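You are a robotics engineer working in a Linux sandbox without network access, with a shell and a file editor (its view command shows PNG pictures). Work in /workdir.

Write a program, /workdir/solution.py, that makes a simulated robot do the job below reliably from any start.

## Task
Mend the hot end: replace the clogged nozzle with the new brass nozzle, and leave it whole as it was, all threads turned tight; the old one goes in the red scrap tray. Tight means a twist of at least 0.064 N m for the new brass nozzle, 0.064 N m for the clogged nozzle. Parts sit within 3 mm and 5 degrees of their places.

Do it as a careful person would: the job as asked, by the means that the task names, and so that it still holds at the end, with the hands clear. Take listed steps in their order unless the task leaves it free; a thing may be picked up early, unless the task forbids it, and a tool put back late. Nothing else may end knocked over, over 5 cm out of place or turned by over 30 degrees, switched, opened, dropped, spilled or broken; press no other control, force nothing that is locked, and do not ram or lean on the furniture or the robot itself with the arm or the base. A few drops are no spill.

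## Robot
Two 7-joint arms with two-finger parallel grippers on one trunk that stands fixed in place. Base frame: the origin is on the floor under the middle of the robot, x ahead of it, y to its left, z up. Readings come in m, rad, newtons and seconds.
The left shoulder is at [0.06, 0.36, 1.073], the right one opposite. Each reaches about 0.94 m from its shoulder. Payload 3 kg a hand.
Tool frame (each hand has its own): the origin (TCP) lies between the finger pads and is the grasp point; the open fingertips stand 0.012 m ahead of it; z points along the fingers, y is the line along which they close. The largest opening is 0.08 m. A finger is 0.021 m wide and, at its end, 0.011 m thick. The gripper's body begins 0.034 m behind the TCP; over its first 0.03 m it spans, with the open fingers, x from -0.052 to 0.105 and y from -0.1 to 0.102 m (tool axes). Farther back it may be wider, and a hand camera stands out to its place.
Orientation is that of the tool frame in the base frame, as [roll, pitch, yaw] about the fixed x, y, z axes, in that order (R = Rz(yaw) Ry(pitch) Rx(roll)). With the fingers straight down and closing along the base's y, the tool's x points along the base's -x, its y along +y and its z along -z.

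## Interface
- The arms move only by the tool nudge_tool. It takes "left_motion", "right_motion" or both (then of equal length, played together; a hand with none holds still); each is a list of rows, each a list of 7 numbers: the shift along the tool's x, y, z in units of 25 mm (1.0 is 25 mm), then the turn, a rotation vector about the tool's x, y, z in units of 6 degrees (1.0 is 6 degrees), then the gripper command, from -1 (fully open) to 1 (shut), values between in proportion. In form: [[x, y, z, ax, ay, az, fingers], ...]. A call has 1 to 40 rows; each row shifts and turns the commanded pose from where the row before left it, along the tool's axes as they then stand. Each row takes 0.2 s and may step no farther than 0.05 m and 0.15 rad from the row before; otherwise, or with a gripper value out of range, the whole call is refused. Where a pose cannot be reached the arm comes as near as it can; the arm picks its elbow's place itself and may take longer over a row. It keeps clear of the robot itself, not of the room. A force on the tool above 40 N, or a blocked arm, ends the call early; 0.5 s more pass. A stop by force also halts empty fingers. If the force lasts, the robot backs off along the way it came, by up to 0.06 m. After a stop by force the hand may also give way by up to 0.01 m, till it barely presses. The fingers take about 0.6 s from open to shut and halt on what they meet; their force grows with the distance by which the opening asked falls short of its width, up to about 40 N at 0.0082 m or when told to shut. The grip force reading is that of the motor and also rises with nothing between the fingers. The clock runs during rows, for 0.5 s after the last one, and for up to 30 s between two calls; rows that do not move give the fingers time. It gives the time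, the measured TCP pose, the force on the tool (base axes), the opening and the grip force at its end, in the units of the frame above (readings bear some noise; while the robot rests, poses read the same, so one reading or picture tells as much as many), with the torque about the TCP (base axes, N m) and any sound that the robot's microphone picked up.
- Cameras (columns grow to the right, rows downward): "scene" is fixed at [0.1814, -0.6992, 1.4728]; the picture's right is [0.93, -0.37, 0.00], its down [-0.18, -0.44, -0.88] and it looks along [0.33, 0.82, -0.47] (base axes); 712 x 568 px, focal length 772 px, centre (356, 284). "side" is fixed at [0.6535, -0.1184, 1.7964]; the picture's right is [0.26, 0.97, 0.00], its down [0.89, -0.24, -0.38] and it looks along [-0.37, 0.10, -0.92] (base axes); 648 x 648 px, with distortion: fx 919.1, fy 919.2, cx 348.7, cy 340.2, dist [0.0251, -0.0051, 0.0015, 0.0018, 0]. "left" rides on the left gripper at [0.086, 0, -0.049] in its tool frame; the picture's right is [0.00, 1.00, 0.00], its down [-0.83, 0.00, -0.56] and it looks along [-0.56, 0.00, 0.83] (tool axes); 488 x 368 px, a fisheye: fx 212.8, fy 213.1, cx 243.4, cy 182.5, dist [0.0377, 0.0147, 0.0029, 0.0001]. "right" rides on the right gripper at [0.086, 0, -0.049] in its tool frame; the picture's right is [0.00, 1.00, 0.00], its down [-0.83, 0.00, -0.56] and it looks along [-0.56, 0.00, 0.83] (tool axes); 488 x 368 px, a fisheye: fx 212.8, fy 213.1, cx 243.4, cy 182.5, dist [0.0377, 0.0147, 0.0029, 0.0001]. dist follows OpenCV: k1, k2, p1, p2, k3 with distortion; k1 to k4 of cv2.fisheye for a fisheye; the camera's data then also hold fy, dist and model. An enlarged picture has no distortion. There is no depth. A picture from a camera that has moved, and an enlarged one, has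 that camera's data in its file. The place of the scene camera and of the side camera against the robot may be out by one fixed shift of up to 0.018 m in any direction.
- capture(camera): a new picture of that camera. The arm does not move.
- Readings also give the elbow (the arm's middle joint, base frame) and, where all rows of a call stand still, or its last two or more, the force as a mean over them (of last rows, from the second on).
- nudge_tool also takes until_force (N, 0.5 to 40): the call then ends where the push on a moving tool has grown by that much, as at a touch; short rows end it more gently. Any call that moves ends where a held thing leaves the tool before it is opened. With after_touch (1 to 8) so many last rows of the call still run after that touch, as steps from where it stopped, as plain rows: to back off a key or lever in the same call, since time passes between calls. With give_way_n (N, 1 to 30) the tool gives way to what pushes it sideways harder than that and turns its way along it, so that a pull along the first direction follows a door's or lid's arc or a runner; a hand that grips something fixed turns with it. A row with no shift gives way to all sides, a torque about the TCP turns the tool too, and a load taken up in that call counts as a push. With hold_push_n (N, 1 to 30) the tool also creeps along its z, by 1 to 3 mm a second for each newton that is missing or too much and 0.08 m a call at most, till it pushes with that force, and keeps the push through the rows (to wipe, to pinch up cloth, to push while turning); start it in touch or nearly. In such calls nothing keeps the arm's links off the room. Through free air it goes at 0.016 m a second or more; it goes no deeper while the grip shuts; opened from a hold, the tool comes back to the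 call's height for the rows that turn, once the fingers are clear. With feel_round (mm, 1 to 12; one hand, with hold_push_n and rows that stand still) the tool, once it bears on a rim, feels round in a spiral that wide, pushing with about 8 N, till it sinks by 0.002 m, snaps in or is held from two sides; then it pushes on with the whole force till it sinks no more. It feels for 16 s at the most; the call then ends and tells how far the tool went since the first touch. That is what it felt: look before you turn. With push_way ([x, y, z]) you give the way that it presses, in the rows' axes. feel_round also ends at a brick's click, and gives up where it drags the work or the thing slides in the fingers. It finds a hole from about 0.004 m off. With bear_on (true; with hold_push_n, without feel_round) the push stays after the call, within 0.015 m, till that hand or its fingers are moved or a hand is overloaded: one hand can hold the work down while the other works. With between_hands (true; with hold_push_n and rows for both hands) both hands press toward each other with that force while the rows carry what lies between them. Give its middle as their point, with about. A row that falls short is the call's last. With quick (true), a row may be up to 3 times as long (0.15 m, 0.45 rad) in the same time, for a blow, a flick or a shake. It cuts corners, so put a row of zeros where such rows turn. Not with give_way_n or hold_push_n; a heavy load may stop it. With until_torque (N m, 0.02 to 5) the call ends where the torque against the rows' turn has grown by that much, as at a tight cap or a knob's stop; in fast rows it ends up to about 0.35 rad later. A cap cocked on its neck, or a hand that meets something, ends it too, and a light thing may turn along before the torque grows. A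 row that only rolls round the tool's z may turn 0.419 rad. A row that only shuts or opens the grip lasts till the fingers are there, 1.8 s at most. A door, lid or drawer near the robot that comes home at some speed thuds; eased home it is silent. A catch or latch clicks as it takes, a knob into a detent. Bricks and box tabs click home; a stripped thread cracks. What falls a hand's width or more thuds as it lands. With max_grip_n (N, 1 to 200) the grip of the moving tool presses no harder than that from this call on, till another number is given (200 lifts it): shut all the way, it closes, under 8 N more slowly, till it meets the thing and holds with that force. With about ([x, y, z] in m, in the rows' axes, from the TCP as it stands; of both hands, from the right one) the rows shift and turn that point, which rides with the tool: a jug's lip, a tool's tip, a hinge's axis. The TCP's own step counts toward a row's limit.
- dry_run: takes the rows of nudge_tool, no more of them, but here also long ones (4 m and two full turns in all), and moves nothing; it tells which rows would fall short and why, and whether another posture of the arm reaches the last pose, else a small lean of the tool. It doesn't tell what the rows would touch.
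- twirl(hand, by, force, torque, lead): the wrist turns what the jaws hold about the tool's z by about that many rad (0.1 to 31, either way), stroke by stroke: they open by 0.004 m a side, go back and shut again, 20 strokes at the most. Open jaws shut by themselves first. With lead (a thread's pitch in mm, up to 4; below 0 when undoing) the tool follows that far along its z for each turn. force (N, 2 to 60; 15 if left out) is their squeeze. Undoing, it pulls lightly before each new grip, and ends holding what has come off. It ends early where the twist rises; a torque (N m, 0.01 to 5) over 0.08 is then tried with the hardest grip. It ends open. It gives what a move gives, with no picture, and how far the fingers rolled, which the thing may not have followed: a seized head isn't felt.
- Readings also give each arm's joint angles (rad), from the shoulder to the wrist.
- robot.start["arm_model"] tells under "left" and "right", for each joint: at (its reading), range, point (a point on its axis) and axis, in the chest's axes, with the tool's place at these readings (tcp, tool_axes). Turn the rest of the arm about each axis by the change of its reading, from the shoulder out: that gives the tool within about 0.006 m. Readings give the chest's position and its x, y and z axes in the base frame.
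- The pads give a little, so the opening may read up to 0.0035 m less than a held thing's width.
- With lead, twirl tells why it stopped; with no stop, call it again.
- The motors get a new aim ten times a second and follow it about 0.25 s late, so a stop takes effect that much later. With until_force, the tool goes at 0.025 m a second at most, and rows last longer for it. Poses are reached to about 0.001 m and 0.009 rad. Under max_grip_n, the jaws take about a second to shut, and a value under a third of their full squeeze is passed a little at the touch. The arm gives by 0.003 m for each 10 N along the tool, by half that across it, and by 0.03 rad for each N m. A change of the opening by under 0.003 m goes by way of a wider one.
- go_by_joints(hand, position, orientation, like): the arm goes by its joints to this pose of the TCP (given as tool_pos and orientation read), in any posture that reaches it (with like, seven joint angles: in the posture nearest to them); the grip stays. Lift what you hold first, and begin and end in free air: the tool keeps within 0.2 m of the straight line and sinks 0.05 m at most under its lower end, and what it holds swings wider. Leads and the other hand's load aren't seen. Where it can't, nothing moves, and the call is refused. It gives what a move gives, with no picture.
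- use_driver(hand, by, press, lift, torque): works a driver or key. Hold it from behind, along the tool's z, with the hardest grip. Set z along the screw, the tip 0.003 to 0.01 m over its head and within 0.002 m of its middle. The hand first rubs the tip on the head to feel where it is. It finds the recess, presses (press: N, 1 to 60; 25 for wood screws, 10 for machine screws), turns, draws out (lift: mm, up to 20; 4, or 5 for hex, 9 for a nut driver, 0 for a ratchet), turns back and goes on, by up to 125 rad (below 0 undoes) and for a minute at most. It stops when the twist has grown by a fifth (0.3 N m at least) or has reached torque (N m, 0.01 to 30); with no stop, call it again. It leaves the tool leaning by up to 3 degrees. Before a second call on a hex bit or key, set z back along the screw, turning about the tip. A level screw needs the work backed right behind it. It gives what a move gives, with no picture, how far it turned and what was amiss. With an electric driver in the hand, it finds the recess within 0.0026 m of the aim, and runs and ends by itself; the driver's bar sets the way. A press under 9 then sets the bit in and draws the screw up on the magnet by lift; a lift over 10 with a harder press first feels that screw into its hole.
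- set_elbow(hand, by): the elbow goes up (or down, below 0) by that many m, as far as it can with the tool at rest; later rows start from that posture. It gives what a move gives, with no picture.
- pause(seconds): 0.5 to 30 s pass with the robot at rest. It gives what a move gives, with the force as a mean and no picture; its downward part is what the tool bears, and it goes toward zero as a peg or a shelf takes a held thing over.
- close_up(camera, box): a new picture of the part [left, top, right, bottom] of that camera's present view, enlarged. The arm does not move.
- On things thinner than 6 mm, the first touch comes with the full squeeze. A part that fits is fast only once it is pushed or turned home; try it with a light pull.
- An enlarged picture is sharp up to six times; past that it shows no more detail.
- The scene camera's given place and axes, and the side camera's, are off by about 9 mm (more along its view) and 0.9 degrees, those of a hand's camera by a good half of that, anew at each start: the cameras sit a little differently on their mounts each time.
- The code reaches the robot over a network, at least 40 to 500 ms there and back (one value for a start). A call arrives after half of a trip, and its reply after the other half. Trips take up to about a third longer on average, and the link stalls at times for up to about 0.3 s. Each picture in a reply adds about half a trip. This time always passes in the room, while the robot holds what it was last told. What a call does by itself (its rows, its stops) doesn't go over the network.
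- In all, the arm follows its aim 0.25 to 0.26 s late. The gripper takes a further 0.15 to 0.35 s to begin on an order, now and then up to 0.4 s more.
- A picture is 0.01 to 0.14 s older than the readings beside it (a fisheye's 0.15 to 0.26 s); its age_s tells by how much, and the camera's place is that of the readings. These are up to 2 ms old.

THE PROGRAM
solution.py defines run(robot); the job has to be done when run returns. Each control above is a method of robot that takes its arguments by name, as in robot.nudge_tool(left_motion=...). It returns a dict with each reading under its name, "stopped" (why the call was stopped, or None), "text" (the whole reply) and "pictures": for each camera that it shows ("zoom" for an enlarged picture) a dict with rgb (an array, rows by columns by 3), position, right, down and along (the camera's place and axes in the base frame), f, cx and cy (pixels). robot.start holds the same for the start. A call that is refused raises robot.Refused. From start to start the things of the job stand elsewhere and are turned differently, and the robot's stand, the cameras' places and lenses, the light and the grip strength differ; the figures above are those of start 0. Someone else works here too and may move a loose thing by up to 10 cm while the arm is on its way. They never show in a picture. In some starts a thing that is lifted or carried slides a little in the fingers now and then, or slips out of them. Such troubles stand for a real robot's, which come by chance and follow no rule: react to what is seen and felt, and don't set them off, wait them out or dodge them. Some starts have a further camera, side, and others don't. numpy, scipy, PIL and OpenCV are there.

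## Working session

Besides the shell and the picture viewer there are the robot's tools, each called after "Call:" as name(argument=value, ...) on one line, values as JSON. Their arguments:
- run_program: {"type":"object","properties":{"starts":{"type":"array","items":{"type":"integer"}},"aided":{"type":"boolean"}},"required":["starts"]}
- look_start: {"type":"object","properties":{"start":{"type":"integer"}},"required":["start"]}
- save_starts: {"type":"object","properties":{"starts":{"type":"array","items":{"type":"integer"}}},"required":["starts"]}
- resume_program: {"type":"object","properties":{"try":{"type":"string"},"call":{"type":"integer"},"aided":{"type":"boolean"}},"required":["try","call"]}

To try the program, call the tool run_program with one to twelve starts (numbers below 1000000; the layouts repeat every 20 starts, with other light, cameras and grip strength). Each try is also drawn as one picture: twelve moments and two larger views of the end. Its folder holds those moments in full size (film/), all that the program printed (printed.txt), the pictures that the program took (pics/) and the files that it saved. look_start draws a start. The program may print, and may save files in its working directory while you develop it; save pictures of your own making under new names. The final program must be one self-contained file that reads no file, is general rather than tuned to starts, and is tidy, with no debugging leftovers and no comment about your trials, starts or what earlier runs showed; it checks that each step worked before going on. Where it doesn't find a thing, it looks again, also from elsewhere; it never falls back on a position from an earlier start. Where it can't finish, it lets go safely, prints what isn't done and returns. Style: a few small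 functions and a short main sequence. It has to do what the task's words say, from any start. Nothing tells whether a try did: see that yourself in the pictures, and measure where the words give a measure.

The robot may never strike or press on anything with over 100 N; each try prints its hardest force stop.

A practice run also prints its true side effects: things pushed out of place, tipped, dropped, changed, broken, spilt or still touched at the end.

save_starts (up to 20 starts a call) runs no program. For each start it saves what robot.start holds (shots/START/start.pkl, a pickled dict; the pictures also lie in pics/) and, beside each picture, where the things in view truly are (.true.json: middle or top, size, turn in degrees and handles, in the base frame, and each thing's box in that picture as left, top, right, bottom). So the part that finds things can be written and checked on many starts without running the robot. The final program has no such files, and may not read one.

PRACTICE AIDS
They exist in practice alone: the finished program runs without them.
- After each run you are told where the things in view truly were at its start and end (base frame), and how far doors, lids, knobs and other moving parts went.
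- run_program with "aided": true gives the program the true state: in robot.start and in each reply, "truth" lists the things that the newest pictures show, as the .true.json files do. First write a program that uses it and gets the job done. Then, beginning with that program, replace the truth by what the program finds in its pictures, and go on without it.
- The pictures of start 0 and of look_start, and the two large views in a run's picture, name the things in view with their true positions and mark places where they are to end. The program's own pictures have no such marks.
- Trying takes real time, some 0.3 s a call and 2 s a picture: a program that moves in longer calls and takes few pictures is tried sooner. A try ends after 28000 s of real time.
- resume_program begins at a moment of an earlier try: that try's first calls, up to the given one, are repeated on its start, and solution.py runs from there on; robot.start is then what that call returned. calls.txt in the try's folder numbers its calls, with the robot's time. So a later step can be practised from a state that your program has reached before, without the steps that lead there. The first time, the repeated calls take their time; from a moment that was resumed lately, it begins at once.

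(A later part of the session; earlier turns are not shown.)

```bash
cd /workdir; ls; ls dev; ls runs | tail -40; cat dev/a1.py
```

```text
dev
m.png
m_scene0.png
m_scene1.png
pics
runs
shots
solution.py
start0
a1.py
base.py
mont.py
p1.py
p10.py
p11.py
p2.py
p3.py
p4.py
p5.py
p6.py
p7.py
p8.py
p9.py
002_start0
003_start0
004_start0
005_start0
006_start0
007_start0
008_start0
009_start0
010_start0
011_start1
011_start19
011_start2
011_start3
012_start1
012_start19
012_start2
012_start3
013_start1
014_start1
015_start0
016_start1
016_start10
016_start11
016_start12
016_start13
016_start2
016_start4
016_start5
016_start6
016_start7
016_start8
016_start9
import re
import numpy as np, cv2
from scipy.spatial.transform import Rotation as Rot

def turn(axis, angle):
    return Rot.from_euler(axis, angle).as_matrix()
def down(yaw=0.0, lean=0.0, roll=0.0):
    return turn('z', yaw) @ np.diag([-1., 1., -1.]) @ turn('y', lean) @ turn('x', roll)
def wrap(a, mid=0.0):
    return (a-mid+np.pi) % (2*np.pi) - np.pi + mid
def at(p, z):
    return np.array([p[0], p[1], z])
def project(pic, P):
    d = np.atleast_2d(P) - pic['position']
    x, y, z = d @ pic['right'], d @ pic['down'], d @ pic['along']
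    f, fy = pic['f'], pic.get('fy', pic['f'])
    if pic.get('model') == 'fisheye':
        r = np.hypot(x, y); th = np.arctan2(r, z); k = pic['dist']
        td = th*(1+k[0]*th**2+k[1]*th**4+k[2]*th**6+k[3]*th**8)
        a, b = x/np.maximum(r,1e-9)*td, y/np.maximum(r,1e-9)*td
    else:
        a, b = x/z, y/z
    return np.stack([pic['cx']+f*a, pic['cy']+fy*b], -1)
class Lost(Exception): pass
class Arm:
    def __init__(s, robot, hand):
        s.robot, s.hand, s.last, s.grip = robot, hand, robot.start, -1.0
        s.side = 1 if hand == 'left' else -1
        s.shoulder = np.array([0.06, 0.36*s.side, 1.073]); s.lens = robot.start['pictures'].get(hand)
        s.holding = None
    pos = property(lambda s: np.array(s.last[s.hand+'_tool_pos']))
    rot = property(lambda s: Rot.from_euler('xyz', s.last[s.hand+'_orientation']).as_matrix())
    width = property(lambda s: s.last[s.hand+'_gripper_width'])
    def mid_yaw(s, p):
        return np.arctan2(p[1]-s.shoulder[1], p[0]-s.shoulder[0]) - s.side*0.65
    def yaw_of(s, R, p):
        return wrap(np.arctan2(-R[0,1], R[1,1]), s.mid_yaw(p))
    def rows(s, pos, rot, step):
        p0, R0 = s.pos, s.rot
        y0, y1 = wrap(s.yaw_of(R0, p0), s.mid_yaw(p0)+s.side*(s.last[s.hand+'_joint angles'][6]+0.785)), s.yaw_of(rot, pos)
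        A = turn('z', -y0) @ R0
        rv = Rot.from_matrix(A.T @ turn('z', -y1) @ rot).as_rotvec()
        n = int(max(1, np.ceil(np.linalg.norm(pos-p0)/step), np.ceil((abs(y1-y0)+np.linalg.norm(rv))/0.13)))
        Rs = [turn('z', y0+(y1-y0)*i/n) @ A @ Rot.from_rotvec(rv*i/n).as_matrix() for i in range(n+1)]
        return [[*map(float, a.T @ (pos-p0)/n/0.025), *map(float, Rot.from_matrix(a.T @ b).as_rotvec()/np.radians(6)), s.grip] for a, b in zip(Rs, Rs[1:])]
    def play(s, rows, **kw):
        s.last = s.robot.nudge_tool(**{s.hand+'_motion': rows}, **kw)
        s.log('nudge')
        return s.last
    def move(s, pos, rot=None, step=0.035, **kw):
        rows = s.rows(np.array(pos, float), s.rot if rot is None else rot, step)
        for i in range(0, len(rows), 40):
            s.play(rows[i:i+40], **kw)
    def still(s, n=3, **kw):
        return s.play([[0,0,0,0,0,0,s.grip]]*n, **kw)
    def opening(s, w, n=3, **kw):
        s.grip = float(np.clip(1-2*w/0.08, -1, 1))
        return s.still(n, **kw)
    def settle(s, pos, rot):
        for _ in range(4):
            s.move(pos, rot)
            if np.linalg.norm(s.pos-pos) < 0.0006: break
    def look(s, P, half):
        R = s.rot
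        cam = dict(s.lens, position=s.pos+R@[0.086,0,-0.049], right=R[:,1], down=R@[-0.8266,0,-0.5628], along=R@[-0.5628,0,0.8266])
        u, v = project(cam, np.array(P))[0]
        u, v = np.clip(u, half, 488-half), np.clip(v, half, 368-half)
        return s.zoom([int(u-half), int(v-half), int(u+half), int(v+half)])
    def zoom(s, box):
        r = s.robot.close_up(camera=s.hand, box=box); s.last = dict(s.last, truth=r['truth'], text=''); s.log('zoom')
        return r['pictures']['zoom']
    def cap(s):
        r = s.robot.capture(camera=s.hand); s.last = dict(s.last, truth=r['truth'], text=''); s.log('cap')
    def log(s, tag):
        r = s.last; s.robot_calls = getattr(s, 'robot_calls', 0)
        for t in r['truth']: TR[t['name']] = t
        ks = ('time:', 'left_', 'right_', 'left joints', 'right joints', 'chest', 'taken', 'stops so far')
        ex = ' | '.join(l for l in r['text'].split('\n') if not l.startswith(ks))
        ex = re.sub('; the commanded pose.*', '', ex)
        h = ''
        if s.holding and s.holding in TR:
            t = TR[s.holding]; h = f" in-hand {(s.rot.T@(np.array(t['centre'])-s.pos)*1000).round(1)} tilt {t['tilt']}"
        print(f"{r['time']:6.1f} {tag} {s.pos} w {s.width} gf {r[s.hand+'_gripper_force']}{h} {ex}")
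        for n in ('new brass nozzle', 'silicone sock', 'red scrap tray', 'clogged nozzle'):
            if n in TR and n != s.holding:
                c = np.array(TR[n]['centre'])
                if n in SEEN and np.linalg.norm(c-SEEN[n]) > 0.003: print('   !!! MOVED', n, SEEN[n], '->', TR[n])
                SEEN[n] = c
            elif n in SEEN: del SEEN[n]
TR, SEEN = {}, {}
def where(n): return np.array(TR[n]['centre'])
def choose_yaw(a, p, H, options):
    boxes = [(-0.033,0.033,-0.105,0.105), (-0.053,0,-0.022,0.022), (0.066,0.11,-0.018,0.018), (0,0.07,-0.008,0.008)]
    best = []
    for y in options:
        if abs(wrap(y-a.mid_yaw(p))) > 2.2: continue
        R = down(y); q = R.T @ (H-p)
        c = min(np.hypot(max(b[0]-q[0],0,q[0]-b[1]), max(b[2]-q[1],0,q[1]-b[3])) for b in boxes[:3]) - 0.015
        for n in ('red scrap tray', 'nozzle holder', 'silicone sock', 'new brass nozzle'):
            if n not in TR or np.linalg.norm((where(n)-p)[:2]) < 0.005 or n == 'red scrap tray' and np.linalg.norm((where(n)-p)[:2]) < 0.03: continue
            t = TR[n]
            for sg in (-1,1):
                f = turn('z', -np.radians(t['yaw'])) @ (p+R[:,1]*sg*0.024-where(n))
                c = min(c, np.linalg.norm(np.maximum(np.abs(f[:2])-np.array(t['size'][:2])/2, 0))-0.012)
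        best.append((min(c, 0.025)-0.002*abs(wrap(y)), y))
    print('yaw', max(best))
    return max(best)[1]
UP = 1.03
def travel(a, p, R, z):
    if a.pos[2] < UP-0.005: a.move(at(a.pos, UP))
    a.move(at(p, max(UP, z)), R)
    if z < UP: a.move(at(p, z), R)
def held(a, lo):
    if a.width < lo:
        a.robot.pause(seconds=2); a.move(at(a.pos, 1.12)); a.cap()
        print('LOST', a.holding, TR[a.holding]); a.look(where(a.holding), 40)
        raise Lost()
def job(robot):
    for t in robot.start['truth']: TR[t['name']] = t
    H = at(where('silicone sock'), 0)
    hand = 'left' if H[1]+where('new brass nozzle')[1] > 0.05 and where('new brass nozzle')[1] < 0.25 else 'right'
    b = Arm(robot, 'right' if hand == 'left' else 'left')
    b.move(at(b.pos, 1.3)); b.move([0.42, 0.46*b.side, 1.3], down())
    a = Arm(robot, hand); a.last = b.last
    a.move([0.44, 0.02, 1.22], down()); a.cap()
    a.move(at(H, 1.16), down()); a.cap()
    for box in ([44,0,244,150],[244,0,444,150],[144,0,344,150],[44,110,244,260],[244,110,444,260],[144,110,344,260]): a.zoom(box)
    S = at(H, 0.975); m = a.mid_yaw(H)
    for yaw, lean, roll, dz in ((0,0,0,0.09),(m+a.side*1.9,0,0.3,0.05),(m,0.4,0,0.06),(m-a.side*1.0,0,-0.3,0.05),(m-a.side*2.0,0,0,0.04),(0,0,0,0.03)):
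        R = down(yaw, lean, roll); a.move(S-R[:,2]*dz, R); a.still(2); a.look(S, 45)
    a.opening(0.045); a.settle(at(H, 0.979), down())
    a.opening(0, max_grip_n=20); a.holding = 'silicone sock'
    a.move(at(H, UP), down(), step=0.012); held(a, 0.02)
    spots = [H+[dx,dy,0] for dx in (-0.09,0.09,0.0) for dy in (-0.08,-0.04,0,0.04,0.08) if np.hypot(dx,dy) > 0.085]
    P = max(spots, key=lambda p: min(np.linalg.norm((where(n)-p)[:2])-r for n, r in (('red scrap tray',0.06),('nozzle holder',0.05),('new brass nozzle',0.01)) if n in TR))
    ys = choose_yaw(a, at(P,0.92), H, np.arange(4)*np.pi/2)
    travel(a, P, down(ys), 0.93); held(a, 0.02)
    a.move(at(P, 0.91), down(ys), until_force=3); held(a, 0.02); a.opening(0.045); a.holding = None
    travel(a, H, down(), 1.005); a.opening(0.03); a.look(at(H,0.975), 40)
    a.settle(at(H, 0.9855), down()); a.opening(0, max_grip_n=200); a.holding = 'clogged nozzle'
    for i in range(3):
        a.last = robot.twirl(hand=hand, by=-31, force=25, lead=-1.0); a.log('twirl')
        if a.width < 0.015: break
    a.grip = 1.0; a.move(at(a.pos, UP)); held(a, 0.008); a.zoom([203,215,283,295])
    a.move(at(H,1.1), down()); a.cap(); held(a, 0.008)
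    T = where('red scrap tray'); y = choose_yaw(a, at(T,0.93), H, np.arange(24)*np.pi/12)
    travel(a, T, down(y), UP); a.cap(); T = where('red scrap tray')
    travel(a, T, down(y), 0.94); held(a, 0.008)
    a.move(at(T, 0.915), down(y), until_force=3); held(a, 0.008); a.opening(0.03); a.holding = None
    a.move(at(T, UP)); a.look(at(T,0.91), 70)
    travel(a, H, down(), 1.0); a.look(at(H,0.971), 40)
    for i in range(3):
        N = where('new brass nozzle'); y = choose_yaw(a, N, H, np.arange(24)*np.pi/12)
        travel(a, N, down(y), UP); a.look(N, 40)
        if np.linalg.norm(N-where('new brass nozzle')) < 0.002: break
    a.move(N+[0,0,0.04], down(y)); a.look(N, 40)
    a.settle(N+[0,0,0.009], down(y)); a.zoom([203,215,283,295]); a.opening(0, max_grip_n=25); a.holding = 'new brass nozzle'
    a.zoom([203,215,283,295])
    travel(a, H, down(), 1.0); held(a, 0.008); a.zoom([203,200,293,290])
    off = at(where('new brass nozzle')-a.pos, 0)
    for i in range(3):
        a.move(at(H, 1.005)-off, down()); a.settle(at(H, 0.996)-off, down()); a.still(5, hold_push_n=5, feel_round=2)
        if TR['new brass nozzle']['foot_top_z'][0] < 0.969: break
    a.zoom([203,200,293,290])
    for i in range(3):
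        a.last = robot.twirl(hand=hand, by=31, force=25, lead=1.0, torque=0.13); a.log('twirl')
        if a.last['stopped']: break
    a.holding = None; a.opening(0.045); a.zoom([203,200,293,290])
    travel(a, H, down(), 1.01); a.look(at(H,0.975), 40)
    for i in range(3):
        P = where('silicone sock'); ys = choose_yaw(a, P, H, np.radians(TR['silicone sock']['yaw'])+np.arange(4)*np.pi/2)
        travel(a, P, down(ys), UP); a.look(P, 40)
        if np.linalg.norm(P-where('silicone sock')) < 0.002: break
    a.move(P+[0,0,0.04], down(ys)); a.look(P, 50)
    a.settle(P+[0,0,0.007], down(ys)); a.opening(0, max_grip_n=25); a.holding = 'silicone sock'
    travel(a, H, down(), 1.015); held(a, 0.02); a.zoom([183,185,303,305])
    off = at(where('silicone sock')-a.pos, 0)
    for i in range(4):
        a.move(at(H, 1.005)-off, down()); a.settle(at(H, 0.993)-off, down()); a.still(5, hold_push_n=8, feel_round=2)
        if 'snap' in a.last['text']: break
    a.opening(0.05); a.holding = None; a.move(at(H, 1.01)); a.look(S, 45); a.move(at(H, 1.15))
def run(robot):
    np.set_printoptions(suppress=True)
    try: job(robot)
    except Lost: pass
    print(' '*1500)
```

```bash
cd /workdir; ls runs/016_start2 runs/016_start2/pics; cat runs/016_start2/printed.txt | cut -c1-220 | head -130; cat runs/016_start2/pics/$(ls runs/016_start2/pics | grep json | sed -n 3p)
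```

```text
runs/016_start2:
calls.txt
film
film.png
pics
printed.txt
solution.py

runs/016_start2/pics:
000_left.json
000_left.png
000_right.json
000_right.png
000_scene.json
000_scene.png
000_side.json
000_side.png
005_left.json
005_left.png
007_left.json
007_left.png
008_zoom.json
008_zoom.png
009_zoom.json
009_zoom.png
010_zoom.json
010_zoom.png
011_zoom.json
011_zoom.png
012_zoom.json
012_zoom.png
013_zoom.json
013_zoom.png
017_zoom.json
017_zoom.png
020_zoom.json
020_zoom.png
025_zoom.json
025_zoom.png
028_zoom.json
028_zoom.png
032_zoom.json
032_zoom.png
036_zoom.json
036_zoom.png
057_zoom.json
057_zoom.png
069_zoom.json
069_zoom.png
071_left.json
071_left.png
073_left.json
073_left.png
080_zoom.json
080_zoom.png
083_zoom.json
083_zoom.png
086_zoom.json
086_zoom.png
088_zoom.json
088_zoom.png
093_zoom.json
093_zoom.png
095_zoom.json
095_zoom.png
099_zoom.json
099_zoom.png
104_zoom.json
104_zoom.png
110_zoom.json
110_zoom.png
114_zoom.json
114_zoom.png
117_zoom.json
117_zoom.png
119_zoom.json
119_zoom.png
126_zoom.json
126_zoom.png
136_zoom.json
136_zoom.png
   0.9 nudge [ 0.5438 -0.081   1.2996] w 0.08 gf 0.0 
   4.2 nudge [ 0.4192 -0.4608  1.3005] w 0.08 gf 0.1 
   6.8 nudge [0.4412 0.0205 1.2205] w 0.0801 gf 0.0 
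   6.8 cap [0.4412 0.0205 1.2205] w 0.0801 gf 0.0 
   8.8 nudge [0.3844 0.1103 1.1601] w 0.0801 gf 0.0 
   8.8 cap [0.3844 0.1103 1.1601] w 0.0801 gf 0.0 
   8.8 zoom [0.3844 0.1103 1.1601] w 0.0801 gf 0.0 
   8.8 zoom [0.3844 0.1103 1.1601] w 0.0801 gf 0.0 
   8.8 zoom [0.3844 0.1103 1.1601] w 0.0801 gf 0.0 
   8.8 zoom [0.3844 0.1103 1.1601] w 0.0801 gf 0.0 
   8.8 zoom [0.3844 0.1103 1.1601] w 0.0801 gf 0.0 
   8.8 zoom [0.3844 0.1103 1.1601] w 0.0801 gf 0.0 
  13.4 nudge [0.3833 0.1089 1.0654] w 0.0801 gf 0.0 
  14.6 nudge [0.3832 0.1089 1.0656] w 0.0801 gf 0.1 
  14.6 zoom [0.3832 0.1089 1.0656] w 0.0801 gf 0.1 
  17.2 nudge [0.3775 0.1227 1.0222] w 0.0801 gf 0.1 
  18.4 nudge [0.3772 0.1232 1.0223] w 0.0801 gf 0.1 
  18.4 zoom [0.3772 0.1232 1.0223] w 0.0801 gf 0.1 
  23.5 nudge [0.3919 0.0871 1.0304] w 0.0801 gf 0.1 
  24.7 nudge [0.3919 0.0872 1.0303] w 0.0801 gf 0.1 
  24.7 zoom [0.3919 0.0872 1.0303] w 0.0801 gf 0.1 
  28.4 nudge [0.3734 0.1191 1.0212] w 0.0801 gf 0.1 
  29.7 nudge [0.3733 0.1193 1.0212] w 0.0801 gf 0.1 
  29.7 zoom [0.3733 0.1193 1.0212] w 0.0801 gf 0.1 
  32.9 nudge [0.3853 0.1109 1.0164] w 0.0801 gf 0.1 
  34.1 nudge [0.3854 0.1107 1.0164] w 0.0801 gf 0.1 
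  34.1 zoom [0.3854 0.1107 1.0164] w 0.0801 gf 0.1 
  40.6 nudge [0.3854 0.1111 1.0051] w 0.0801 gf 0.1 
  41.8 nudge [0.3854 0.1111 1.005 ] w 0.0801 gf 0.1 
  41.8 zoom [0.3854 0.1111 1.005 ] w 0.0801 gf 0.1 
  44.1 nudge [0.3853 0.1111 1.0051] w 0.045 gf 0.1 
  45.1 nudge [0.3848 0.1094 0.9793] w 0.045 gf 0.0 
  46.1 nudge [0.3857 0.1103 0.9793] w 0.045 gf 0.1 
  47.1 nudge [0.3844 0.1104 0.9793] w 0.045 gf 0.2 
  48.1 nudge [0.3848 0.1096 0.9783] w 0.045 gf 0.1 
  50.7 nudge [0.3851 0.1098 0.9785] w 0.0257 gf 18.3 heard: pop
  52.5 nudge [0.385  0.1102 1.0304] w 0.0257 gf 18.5 in-hand [ 0.  -0.2  6.4] tilt 0 
yaw (np.float64(0.015716814692820383), np.float64(3.141592653589793))
  58.4 nudge [0.4753 0.1094 1.0308] w 0.0257 gf 18.9 in-hand [-0.3  0.4  5.8] tilt 0 
  59.8 nudge [0.4745 0.1099 0.9294] w 0.0257 gf 18.2 in-hand [-0.5 -0.1  6.4] tilt 0 
  61.4 nudge [0.4743 0.1103 0.9182] w 0.0257 gf 18.4 in-hand [-0.3  0.3  6.2] tilt 0 stopped in row 1 (left hand): the force on the tool changed by as much as was asked
  63.1 nudge [0.4744 0.1102 0.9182] w 0.0447 gf 0.1 in-hand [-0.4  0.2  6.2] tilt 0 
  64.8 nudge [0.4748 0.1104 1.0314] w 0.0447 gf 0.0 
  70.6 nudge [0.3849 0.1103 1.0273] w 0.0447 gf 0.1 
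  71.6 nudge [0.3853 0.1105 1.0044] w 0.0447 gf 0.0 
  73.6 nudge [0.3855 0.1104 1.0045] w 0.0304 gf 0.0 
  73.6 zoom [0.3855 0.1104 1.0045] w 0.0304 gf 0.0 
  75.0 nudge [0.3843 0.1106 0.9853] w 0.0304 gf 0.0 
  76.0 nudge [0.3854 0.1098 0.986 ] w 0.0304 gf 0.0 
  77.0 nudge [0.3854 0.1097 0.9861] w 0.0304 gf 0.1 
  78.0 nudge [0.3845 0.1102 0.9851] w 0.0304 gf 0.0 
  79.8 nudge [0.3847 0.1098 0.9852] w 0.0121 gf 48.2 
 142.1 twirl [0.3848 0.1103 0.9879] w 0.0218 gf 0.1 in-hand [ 0.4 -0.1  9.9] tilt 0 fingers rolled: -14.312 | strokes: 6
 200.1 twirl [0.3849 0.1097 0.9945] w 0.0127 gf 23.6 in-hand [-0.3 -0.2  9.5] tilt 0 fingers rolled: -12.566 | strokes: 5 | stopped: it has come off its thread and is still held
 201.2 nudge [0.3846 0.1105 1.031 ] w 0.0125 gf 47.9 in-hand [ 0.6 -0.3 10. ] tilt 0 
 201.2 zoom [0.3846 0.1105 1.031 ] w 0.0125 gf 47.9 in-hand [ 0.6 -0.3 10. ] tilt 0 
 205.3 nudge [0.3846 0.1095 1.0981] w 0.0125 gf 48.0 in-hand [ 0.6 -0.5 10.1] tilt 0 
 205.3 cap [0.3846 0.1095 1.0981] w 0.0125 gf 48.0 in-hand [-0.4  0.5 10.1] tilt 0 
yaw (np.float64(0.024476401224401704), np.float64(0.2617993877991494))
 207.4 nudge [0.326  0.0317 1.0302] w 0.0125 gf 48.2 in-hand [-0.1  0.3 10.2] tilt 0 
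 207.4 cap [0.326  0.0317 1.0302] w 0.0125 gf 48.2 in-hand [ 1.1 -0.4 10.2] tilt 0 
 208.8 nudge [0.3258 0.0305 1.03  ] w 0.0125 gf 48.2 in-hand [-0.1 -0.5 10. ] tilt 0 
 210.3 nudge [0.3266 0.0306 0.9418] w 0.0125 gf 47.8 in-hand [-0.4  0.2  9.8] tilt 0 
 212.1 nudge [0.3276 0.031  0.9275] w 0.0125 gf 47.9 in-hand [-0.4 -0.2 10.5] tilt 0 stopped in row 1 (left hand): the force on the tool changed by as much as was asked
 213.9 nudge [0.3275 0.0309 0.9264] w 0.0302 gf 0.1 in-hand [-0.5 -0.1  9.4] tilt 0 
 215.3 nudge [0.3254 0.0322 1.0309] w 0.0302 gf 0.0 
 215.3 zoom [0.3254 0.0322 1.0309] w 0.0302 gf 0.0 
 217.1 nudge [0.3835 0.11   1.0275] w 0.0302 gf 0.0 
 218.2 nudge [0.3844 0.1107 1.0001] w 0.0302 gf 0.0 
 218.2 zoom [0.3844 0.1107 1.0001] w 0.0302 gf 0.0 
yaw (np.float64(0.025), np.float64(0.0))
 219.7 nudge [0.3863 0.1107 1.0318] w 0.0302 gf 0.0 
 221.3 nudge [0.2989 0.1821 1.0283] w 0.0302 gf 0.2 
 221.3 zoom [0.2989 0.1821 1.0283] w 0.0302 gf 0.2 
 223.2 nudge [0.2975 0.1807 0.9553] w 0.0302 gf 0.0 
 223.2 zoom [0.2975 0.1807 0.9553] w 0.0302 gf 0.0 
 224.6 nudge [0.299  0.1807 0.9211] w 0.0302 gf 0.0 
 225.6 nudge [0.2995 0.1813 0.9223] w 0.0302 gf 0.1 
 226.6 nudge [0.2988 0.1806 0.9222] w 0.0302 gf 0.0 
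 226.6 zoom [0.2988 0.1806 0.9222] w 0.0302 gf 0.0 
 229.7 nudge [0.2988 0.1807 0.9221] w 0.0126 gf 23.1 
 229.7 zoom [0.2988 0.1807 0.9221] w 0.0126 gf 23.1 in-hand [-0.2  0.3  8.1] tilt 0 
 231.7 nudge [0.2992 0.1798 1.0288] w 0.0126 gf 22.9 in-hand [0.2 0.2 8.8] tilt 0 
 233.3 nudge [0.3863 0.1113 1.03  ] w 0.0126 gf 23.1 in-hand [ 0.3 -0.3  8. ] tilt 0 
 234.3 nudge [0.3835 0.1099 0.9998] w 0.0126 gf 23.0 in-hand [-0.5  0.1  8.8] tilt 1 
 234.3 zoom [0.3835 0.1099 0.9998] w 0.0126 gf 23.0 in-hand [-0.5  0.1  8.8] tilt 1 
 235.8 nudge [0.3861 0.1098 1.0054] w 0.0126 gf 23.1 in-hand [0.1 0.2 8.4] tilt 0 
 236.8 nudge [0.3845 0.1099 0.9959] w 0.0126 gf 22.3 in-hand [0.5 0.1 7.9] tilt 0 
 242.8 nudge [0.3847 0.1101 0.9883] w 0.0126 gf 23.1 in-hand [-0.3 -0.1  8.3] tilt 0 the left tool went since the first touch: [0.0, 0.0, 0.0] | stopped in row 5 (left hand): it sank and bears again, or is held from two 
 242.8 zoom [0.3847 0.1101 0.9883] w 0.0126 gf 23.1 in-hand [-0.3 -0.1  8.3] tilt 0 
 307.7 twirl [0.3855 0.1093 0.9862] w 0.0217 gf 0.1 in-hand [-1.  -0.  10.2] tilt 0 fingers rolled: 19.722 | strokes: 7
 353.8 twirl [0.3848 0.1106 0.9846] w 0.0217 gf 0.1 in-hand [-0.5 -0.   8.6] tilt 0 fingers rolled: 6.667 | strokes: 5 | stopped: the twist at the wrist rose to the torque asked for
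 355.6 nudge [0.3848 0.1106 0.9846] w 0.0446 gf 0.2 
 355.6 zoom [0.3848 0.1106 0.9846] w 0.0446 gf 0.2 
 357.2 nudge [0.3835 0.1101 1.0302] w 0.0446 gf 0.1 
 360.2 nudge [0.3851 0.1107 1.0296] w 0.0446 gf 0.1 
 361.2 nudge [0.3845 0.1106 1.011 ] w 0.0446 gf 0.1 
 361.2 zoom [0.3845 0.1106 1.011 ] w 0.0446 gf 0.1 
yaw (np.float64(0.014716814692820383), np.float64(3.141592653589793))
 362.6 nudge [0.3851 0.1103 1.0293] w 0.0446 gf 0.1 
 368.4 nudge [0.4753 0.1088 1.0292] w 0.0446 gf 0.0 
 368.4 zoom [0.4753 0.1088 1.0292] w 0.0446 gf 0.0 
 370.3 nudge [0.4727 0.109  0.9528] w 0.0446 gf 0.1 
 370.3 zoom [0.4727 0.109  0.9528] w 0.0446 gf 0.1 
 371.7 nudge [0.4739 0.1097 0.9192] w 0.0446 gf 0.1 
 374.1 nudge [0.4739 0.11   0.9191] w 0.0257 gf 24.0 
 375.8 nudge [0.4748 0.1106 1.0293] w 0.0257 gf 24.1 in-hand [ 0.2 -0.4  6.3] tilt 0 
 381.6 nudge [0.3849 0.1115 1.0282] w 0.0257 gf 23.9 in-hand [-0.1 -0.5  6.2] tilt 0 
 382.6 nudge [0.3843 0.1105 1.0151] w 0.0257 gf 23.8 in-hand [ 0.3 -0.5  6.1] tilt 0 
 382.6 zoom [0.3843 0.1105 1.0151] w 0.0257 gf 23.8 in-hand [ 0.3 -0.5  6.1] tilt 0 
 384.0 nudge [0.3847 0.1096 1.0056] w 0.0257 gf 23.3 in-hand [0.6 0.4 6.6] tilt 0 
 385.0 nudge [0.3844 0.1109 0.9917] w 0.0257 gf 23.8 in-hand [0.4 0.1 6.7] tilt 0 
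 386.0 nudge [0.3862 0.1105 0.994 ] w 0.0257 gf 23.6 in-hand [0.2 0.5 6. ] tilt 0 
 387.0 nudge [0.3861 0.1105 0.9928] w 0.0257 gf 24.1 in-hand [0.1 0.5 6.8] tilt 0 
 388.1 nudge [0.3863 0.1105 0.9929] w 0.0257 gf 23.6 in-hand [0.2 0.5 6.9] tilt 0 
 395.2 nudge [0.3853 0.1101 0.9786] w 0.0257 gf 24.0 in-hand [ 0.3 -0.1  6.6] tilt 0 the left tool went since the first touch: [-0.0004, -0.0012, -0.0108] | heard: snap | stopped in row 5 (left hand): it sank and bears a
 397.0 nudge [0.3853 0.1101 0.9786] w 0.0495 gf 0.1 in-hand [ 0.3 -0.1  6.6] tilt 0 
 398.0 nudge [0.3848 0.1096 1.0084] w 0.0495 gf 0.1 
 398.0 zoom [0.3848 0.1096 1.0084] w 0.0495 gf 0.1 
 400.3 nudge [0.3857 0.1094 1.1506] w 0.0495 gf 0.1 
                                                                                                                                                                                                                            
{"position": [0.6152, -0.4547, 1.5224], "right": [0.8027, 0.5964, 0.0], "down": [0.3576, -0.4813, -0.8003], "along": [-0.4773, 0.6424, -0.5996], "f": 780.3, "cx": 356.0, "cy": 284.0, "age_s": 0.024}
```

```bash
cd /workdir; ls shots/0 shots/0/*; python3 -c "
import json,glob
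for f in sorted(glob.glob('shots/0/**/*scene*.true.json',recursive=True)):
    print(json.dumps(json.load(open(f)))[:3500])
"; grep -n "yaw" runs/016_start11/printed.txt | head; grep -n "force" runs/016_start11/printed.txt | cut -c1-300
```

```text
shots/0/start.pkl

shots/0:
pics
start.pkl

shots/0/pics:
000_left.json
000_left.png
000_left.true.json
000_right.json
000_right.png
000_right.true.json
000_scene.json
000_scene.png
000_scene.true.json
000_side.json
000_side.png
000_side.true.json
{"time_s": 0.0, "things": [{"name": "new brass nozzle", "centre": [0.41, -0.084, 0.913], "size": [0.014, 0.014, 0.027], "yaw": -115.0, "tilt": 0, "foot_top_z": [0.9, 0.927], "box": [333, 452, 346, 473]}, {"name": "silicone sock", "centre": [0.485, 0.01, 0.972], "size": [0.026, 0.026, 0.024], "yaw": -90.0, "tilt": 0, "foot_top_z": [0.96, 0.984], "box": [356, 342, 385, 375]}, {"name": "clogged nozzle", "centre": [0.485, 0.01, 0.976], "size": [0.014, 0.014, 0.027], "yaw": -90.0, "tilt": 0, "foot_top_z": [0.962, 0.989], "box": [367, 345, 374, 352]}, {"name": "scrap", "top": [0.485, -0.14, 0.904], "size": [0.094, 0.074], "yaw": -90.0}, {"name": "nozzle holder", "centre": [0.475, 0.145, 0.907], "size": [0.1, 0.044, 0.015], "yaw": -90.0, "tilt": 0, "foot_top_z": [0.9, 0.915], "box": [297, 325, 352, 375]}, {"name": "red scrap tray", "centre": [0.485, -0.14, 0.911], "size": [0.1, 0.08, 0.022], "yaw": -90.0, "tilt": 0, "foot_top_z": [0.9, 0.922], "box": [374, 436, 480, 527]}, {"name": "sanding block", "centre": [0.685, 0.215, 0.914], "size": [0.11, 0.063, 0.029], "yaw": -18.0, "tilt": 0, "foot_top_z": [0.9, 0.929], "box": [400, 277, 478, 313]}, {"name": "printed box cover", "centre": [0.69, 0.09, 0.907], "size": [0.1, 0.07, 0.014], "yaw": -99.0, "tilt": 0, "foot_top_z": [0.9, 0.914], "box": [449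, 315, 519, 362]}]}
35:yaw (np.float64(0.018716814692820414), np.float64(3.141592653589793))
53:yaw (np.float64(0.021290639386942364), np.float64(5.497787143782138))
65:yaw (np.float64(0.0020000000000000434), np.float64(0.0))
97:yaw (np.float64(0.018716814692820414), np.float64(3.141592653589793))
38:  49.2 nudge [0.4253 0.0496 0.9183] w 0.026 gf 17.5 in-hand [-0.3 -0.4  6.3] tilt 0 stopped in row 1 (left hand): the force on the tool changed by as much as was asked
58: 192.0 nudge [ 0.3532 -0.0881  0.9273] w 0.0125 gf 45.6 in-hand [ 0.2 -0.1 10.3] tilt 1 stopped in row 1 (left hand): the force on the tool changed by as much as was asked
71: 202.6 nudge [0.2846 0.0771 0.9297] w 0.0303 gf 0.0 stopped in row 1 (left hand): the force on the tool passed its limit at 40 N (the readings are from after the stop)
74: 205.3 nudge [0.2861 0.0766 0.9273] w 0.0303 gf 0.0 stopped in row 1 (left hand): the force on the tool passed its limit at 43 N (the readings are from after the stop)
```

```bash
cd /workdir; cat dev/mont.py; F=""; for s in 1 2 4 5 6 7 8 9 10 11 12 13; do F="$F $(ls runs/016_start$s/pics/*_left.png runs/016_start$s/pics/*_right.png | grep -v /000_ | sort -t/ -k4 | sed -n 2p)"; done; echo $F; python3 dev/mont.py m.png 4 488 $F
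```

```text
import sys
from PIL import Image, ImageDraw
out, cols, size = sys.argv[1], int(sys.argv[2]), int(sys.argv[3])
fs = sys.argv[4:]
ims=[Image.open(f).convert('RGB') for f in fs]
ims=[im.resize((size,int(size*im.height/im.width)), Image.LANCZOS) for im in ims]
h=max(im.height for im in ims)
W=Image.new('RGB',(cols*size,h*((len(fs)+cols-1)//cols)))
for i,(im,f) in enumerate(zip(ims,fs)):
    ImageDraw.Draw(im).text((3,3),'/'.join(f.split('/')[-3:]),fill=(0,255,0))
    W.paste(im,((i%cols)*size,(i//cols)*h))
W.save(out)
runs/016_start1/pics/007_left.png runs/016_start2/pics/007_left.png runs/016_start4/pics/007_right.png runs/016_start5/pics/007_right.png runs/016_start6/pics/007_left.png runs/016_start7/pics/007_left.png runs/016_start8/pics/007_right.png runs/016_start9/pics/007_right.png runs/016_start10/pics/007_left.png runs/016_start11/pics/007_left.png runs/016_start12/pics/007_right.png runs/016_start13/pics/007_right.png
```

View /workdir/m.png

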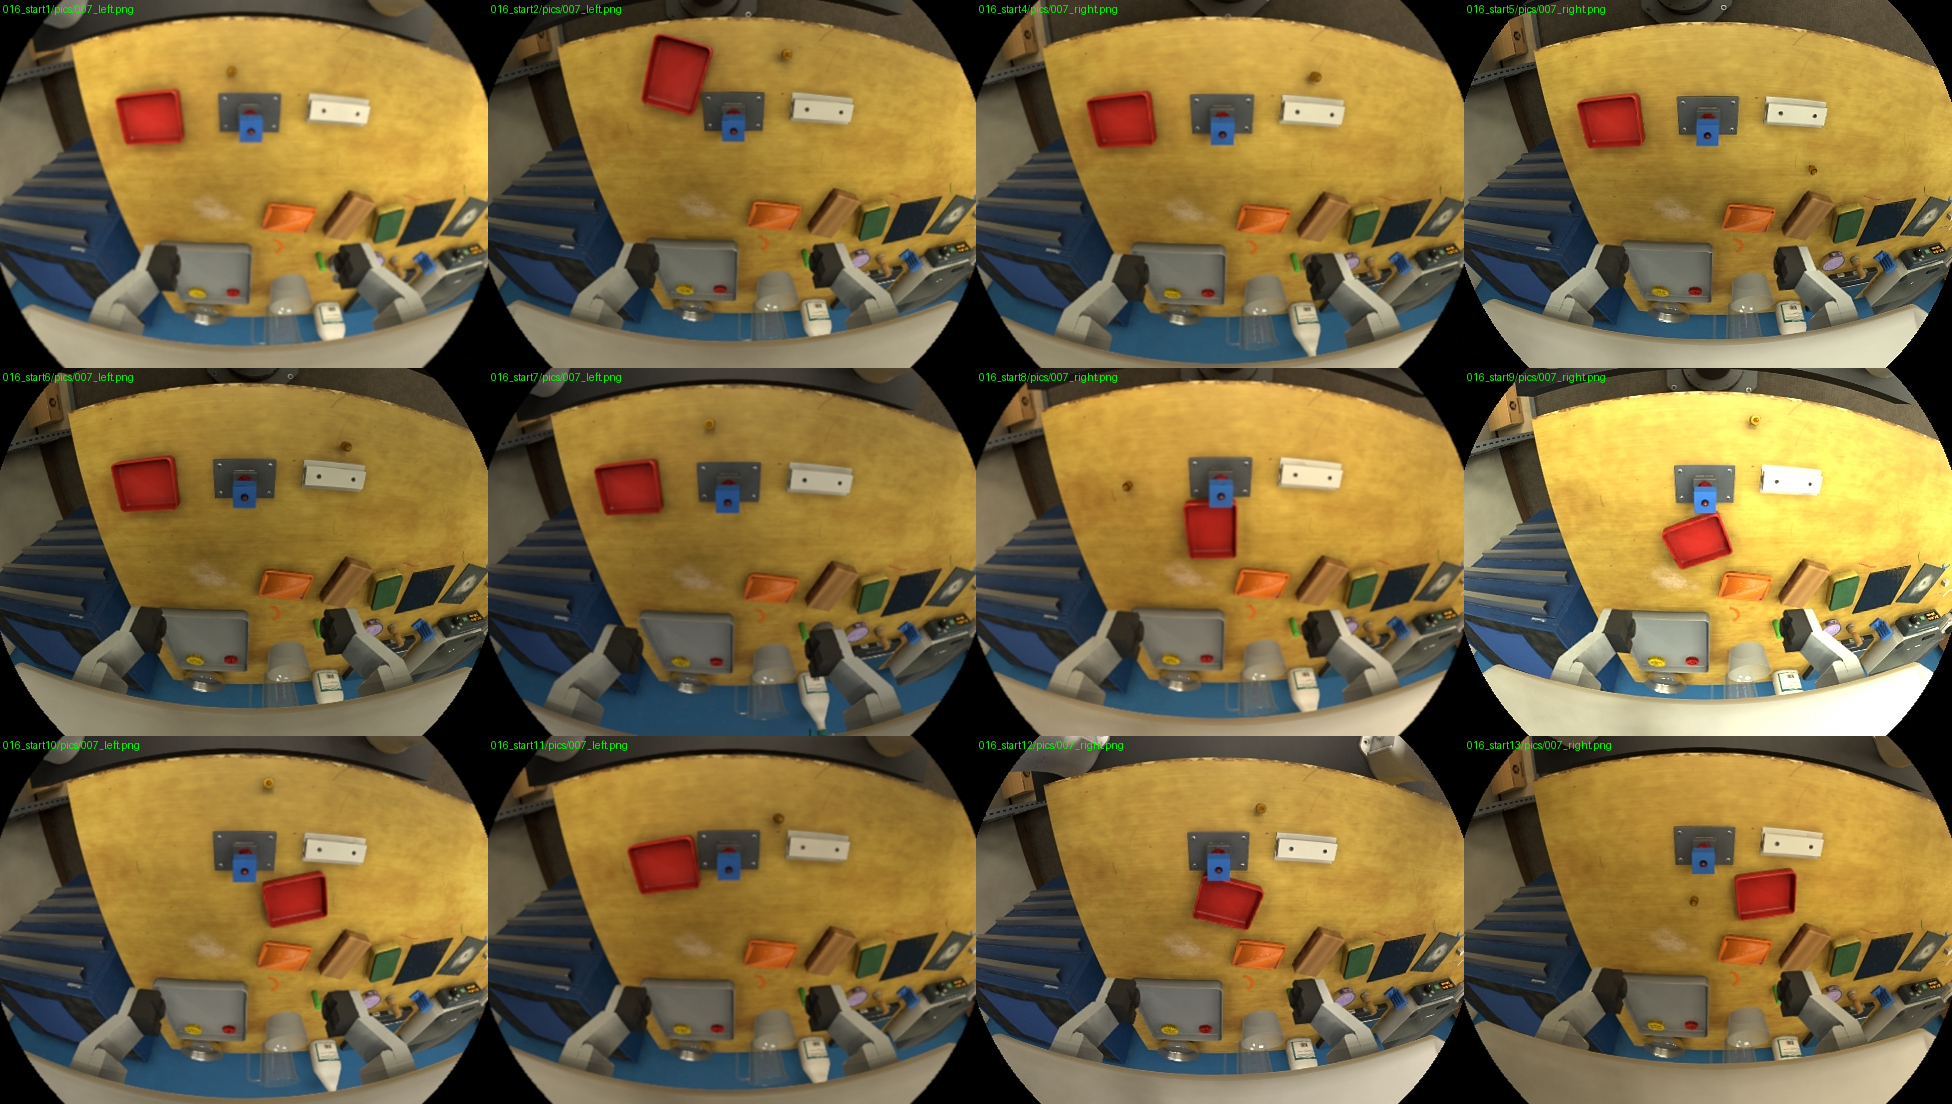

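```bash
cd /workdir; python3 dev/mont.py m.png 6 325 $(ls runs/016_start2/pics/*_zoom.png | tail -n +7 | head -24)
```

```text
(no output)
```

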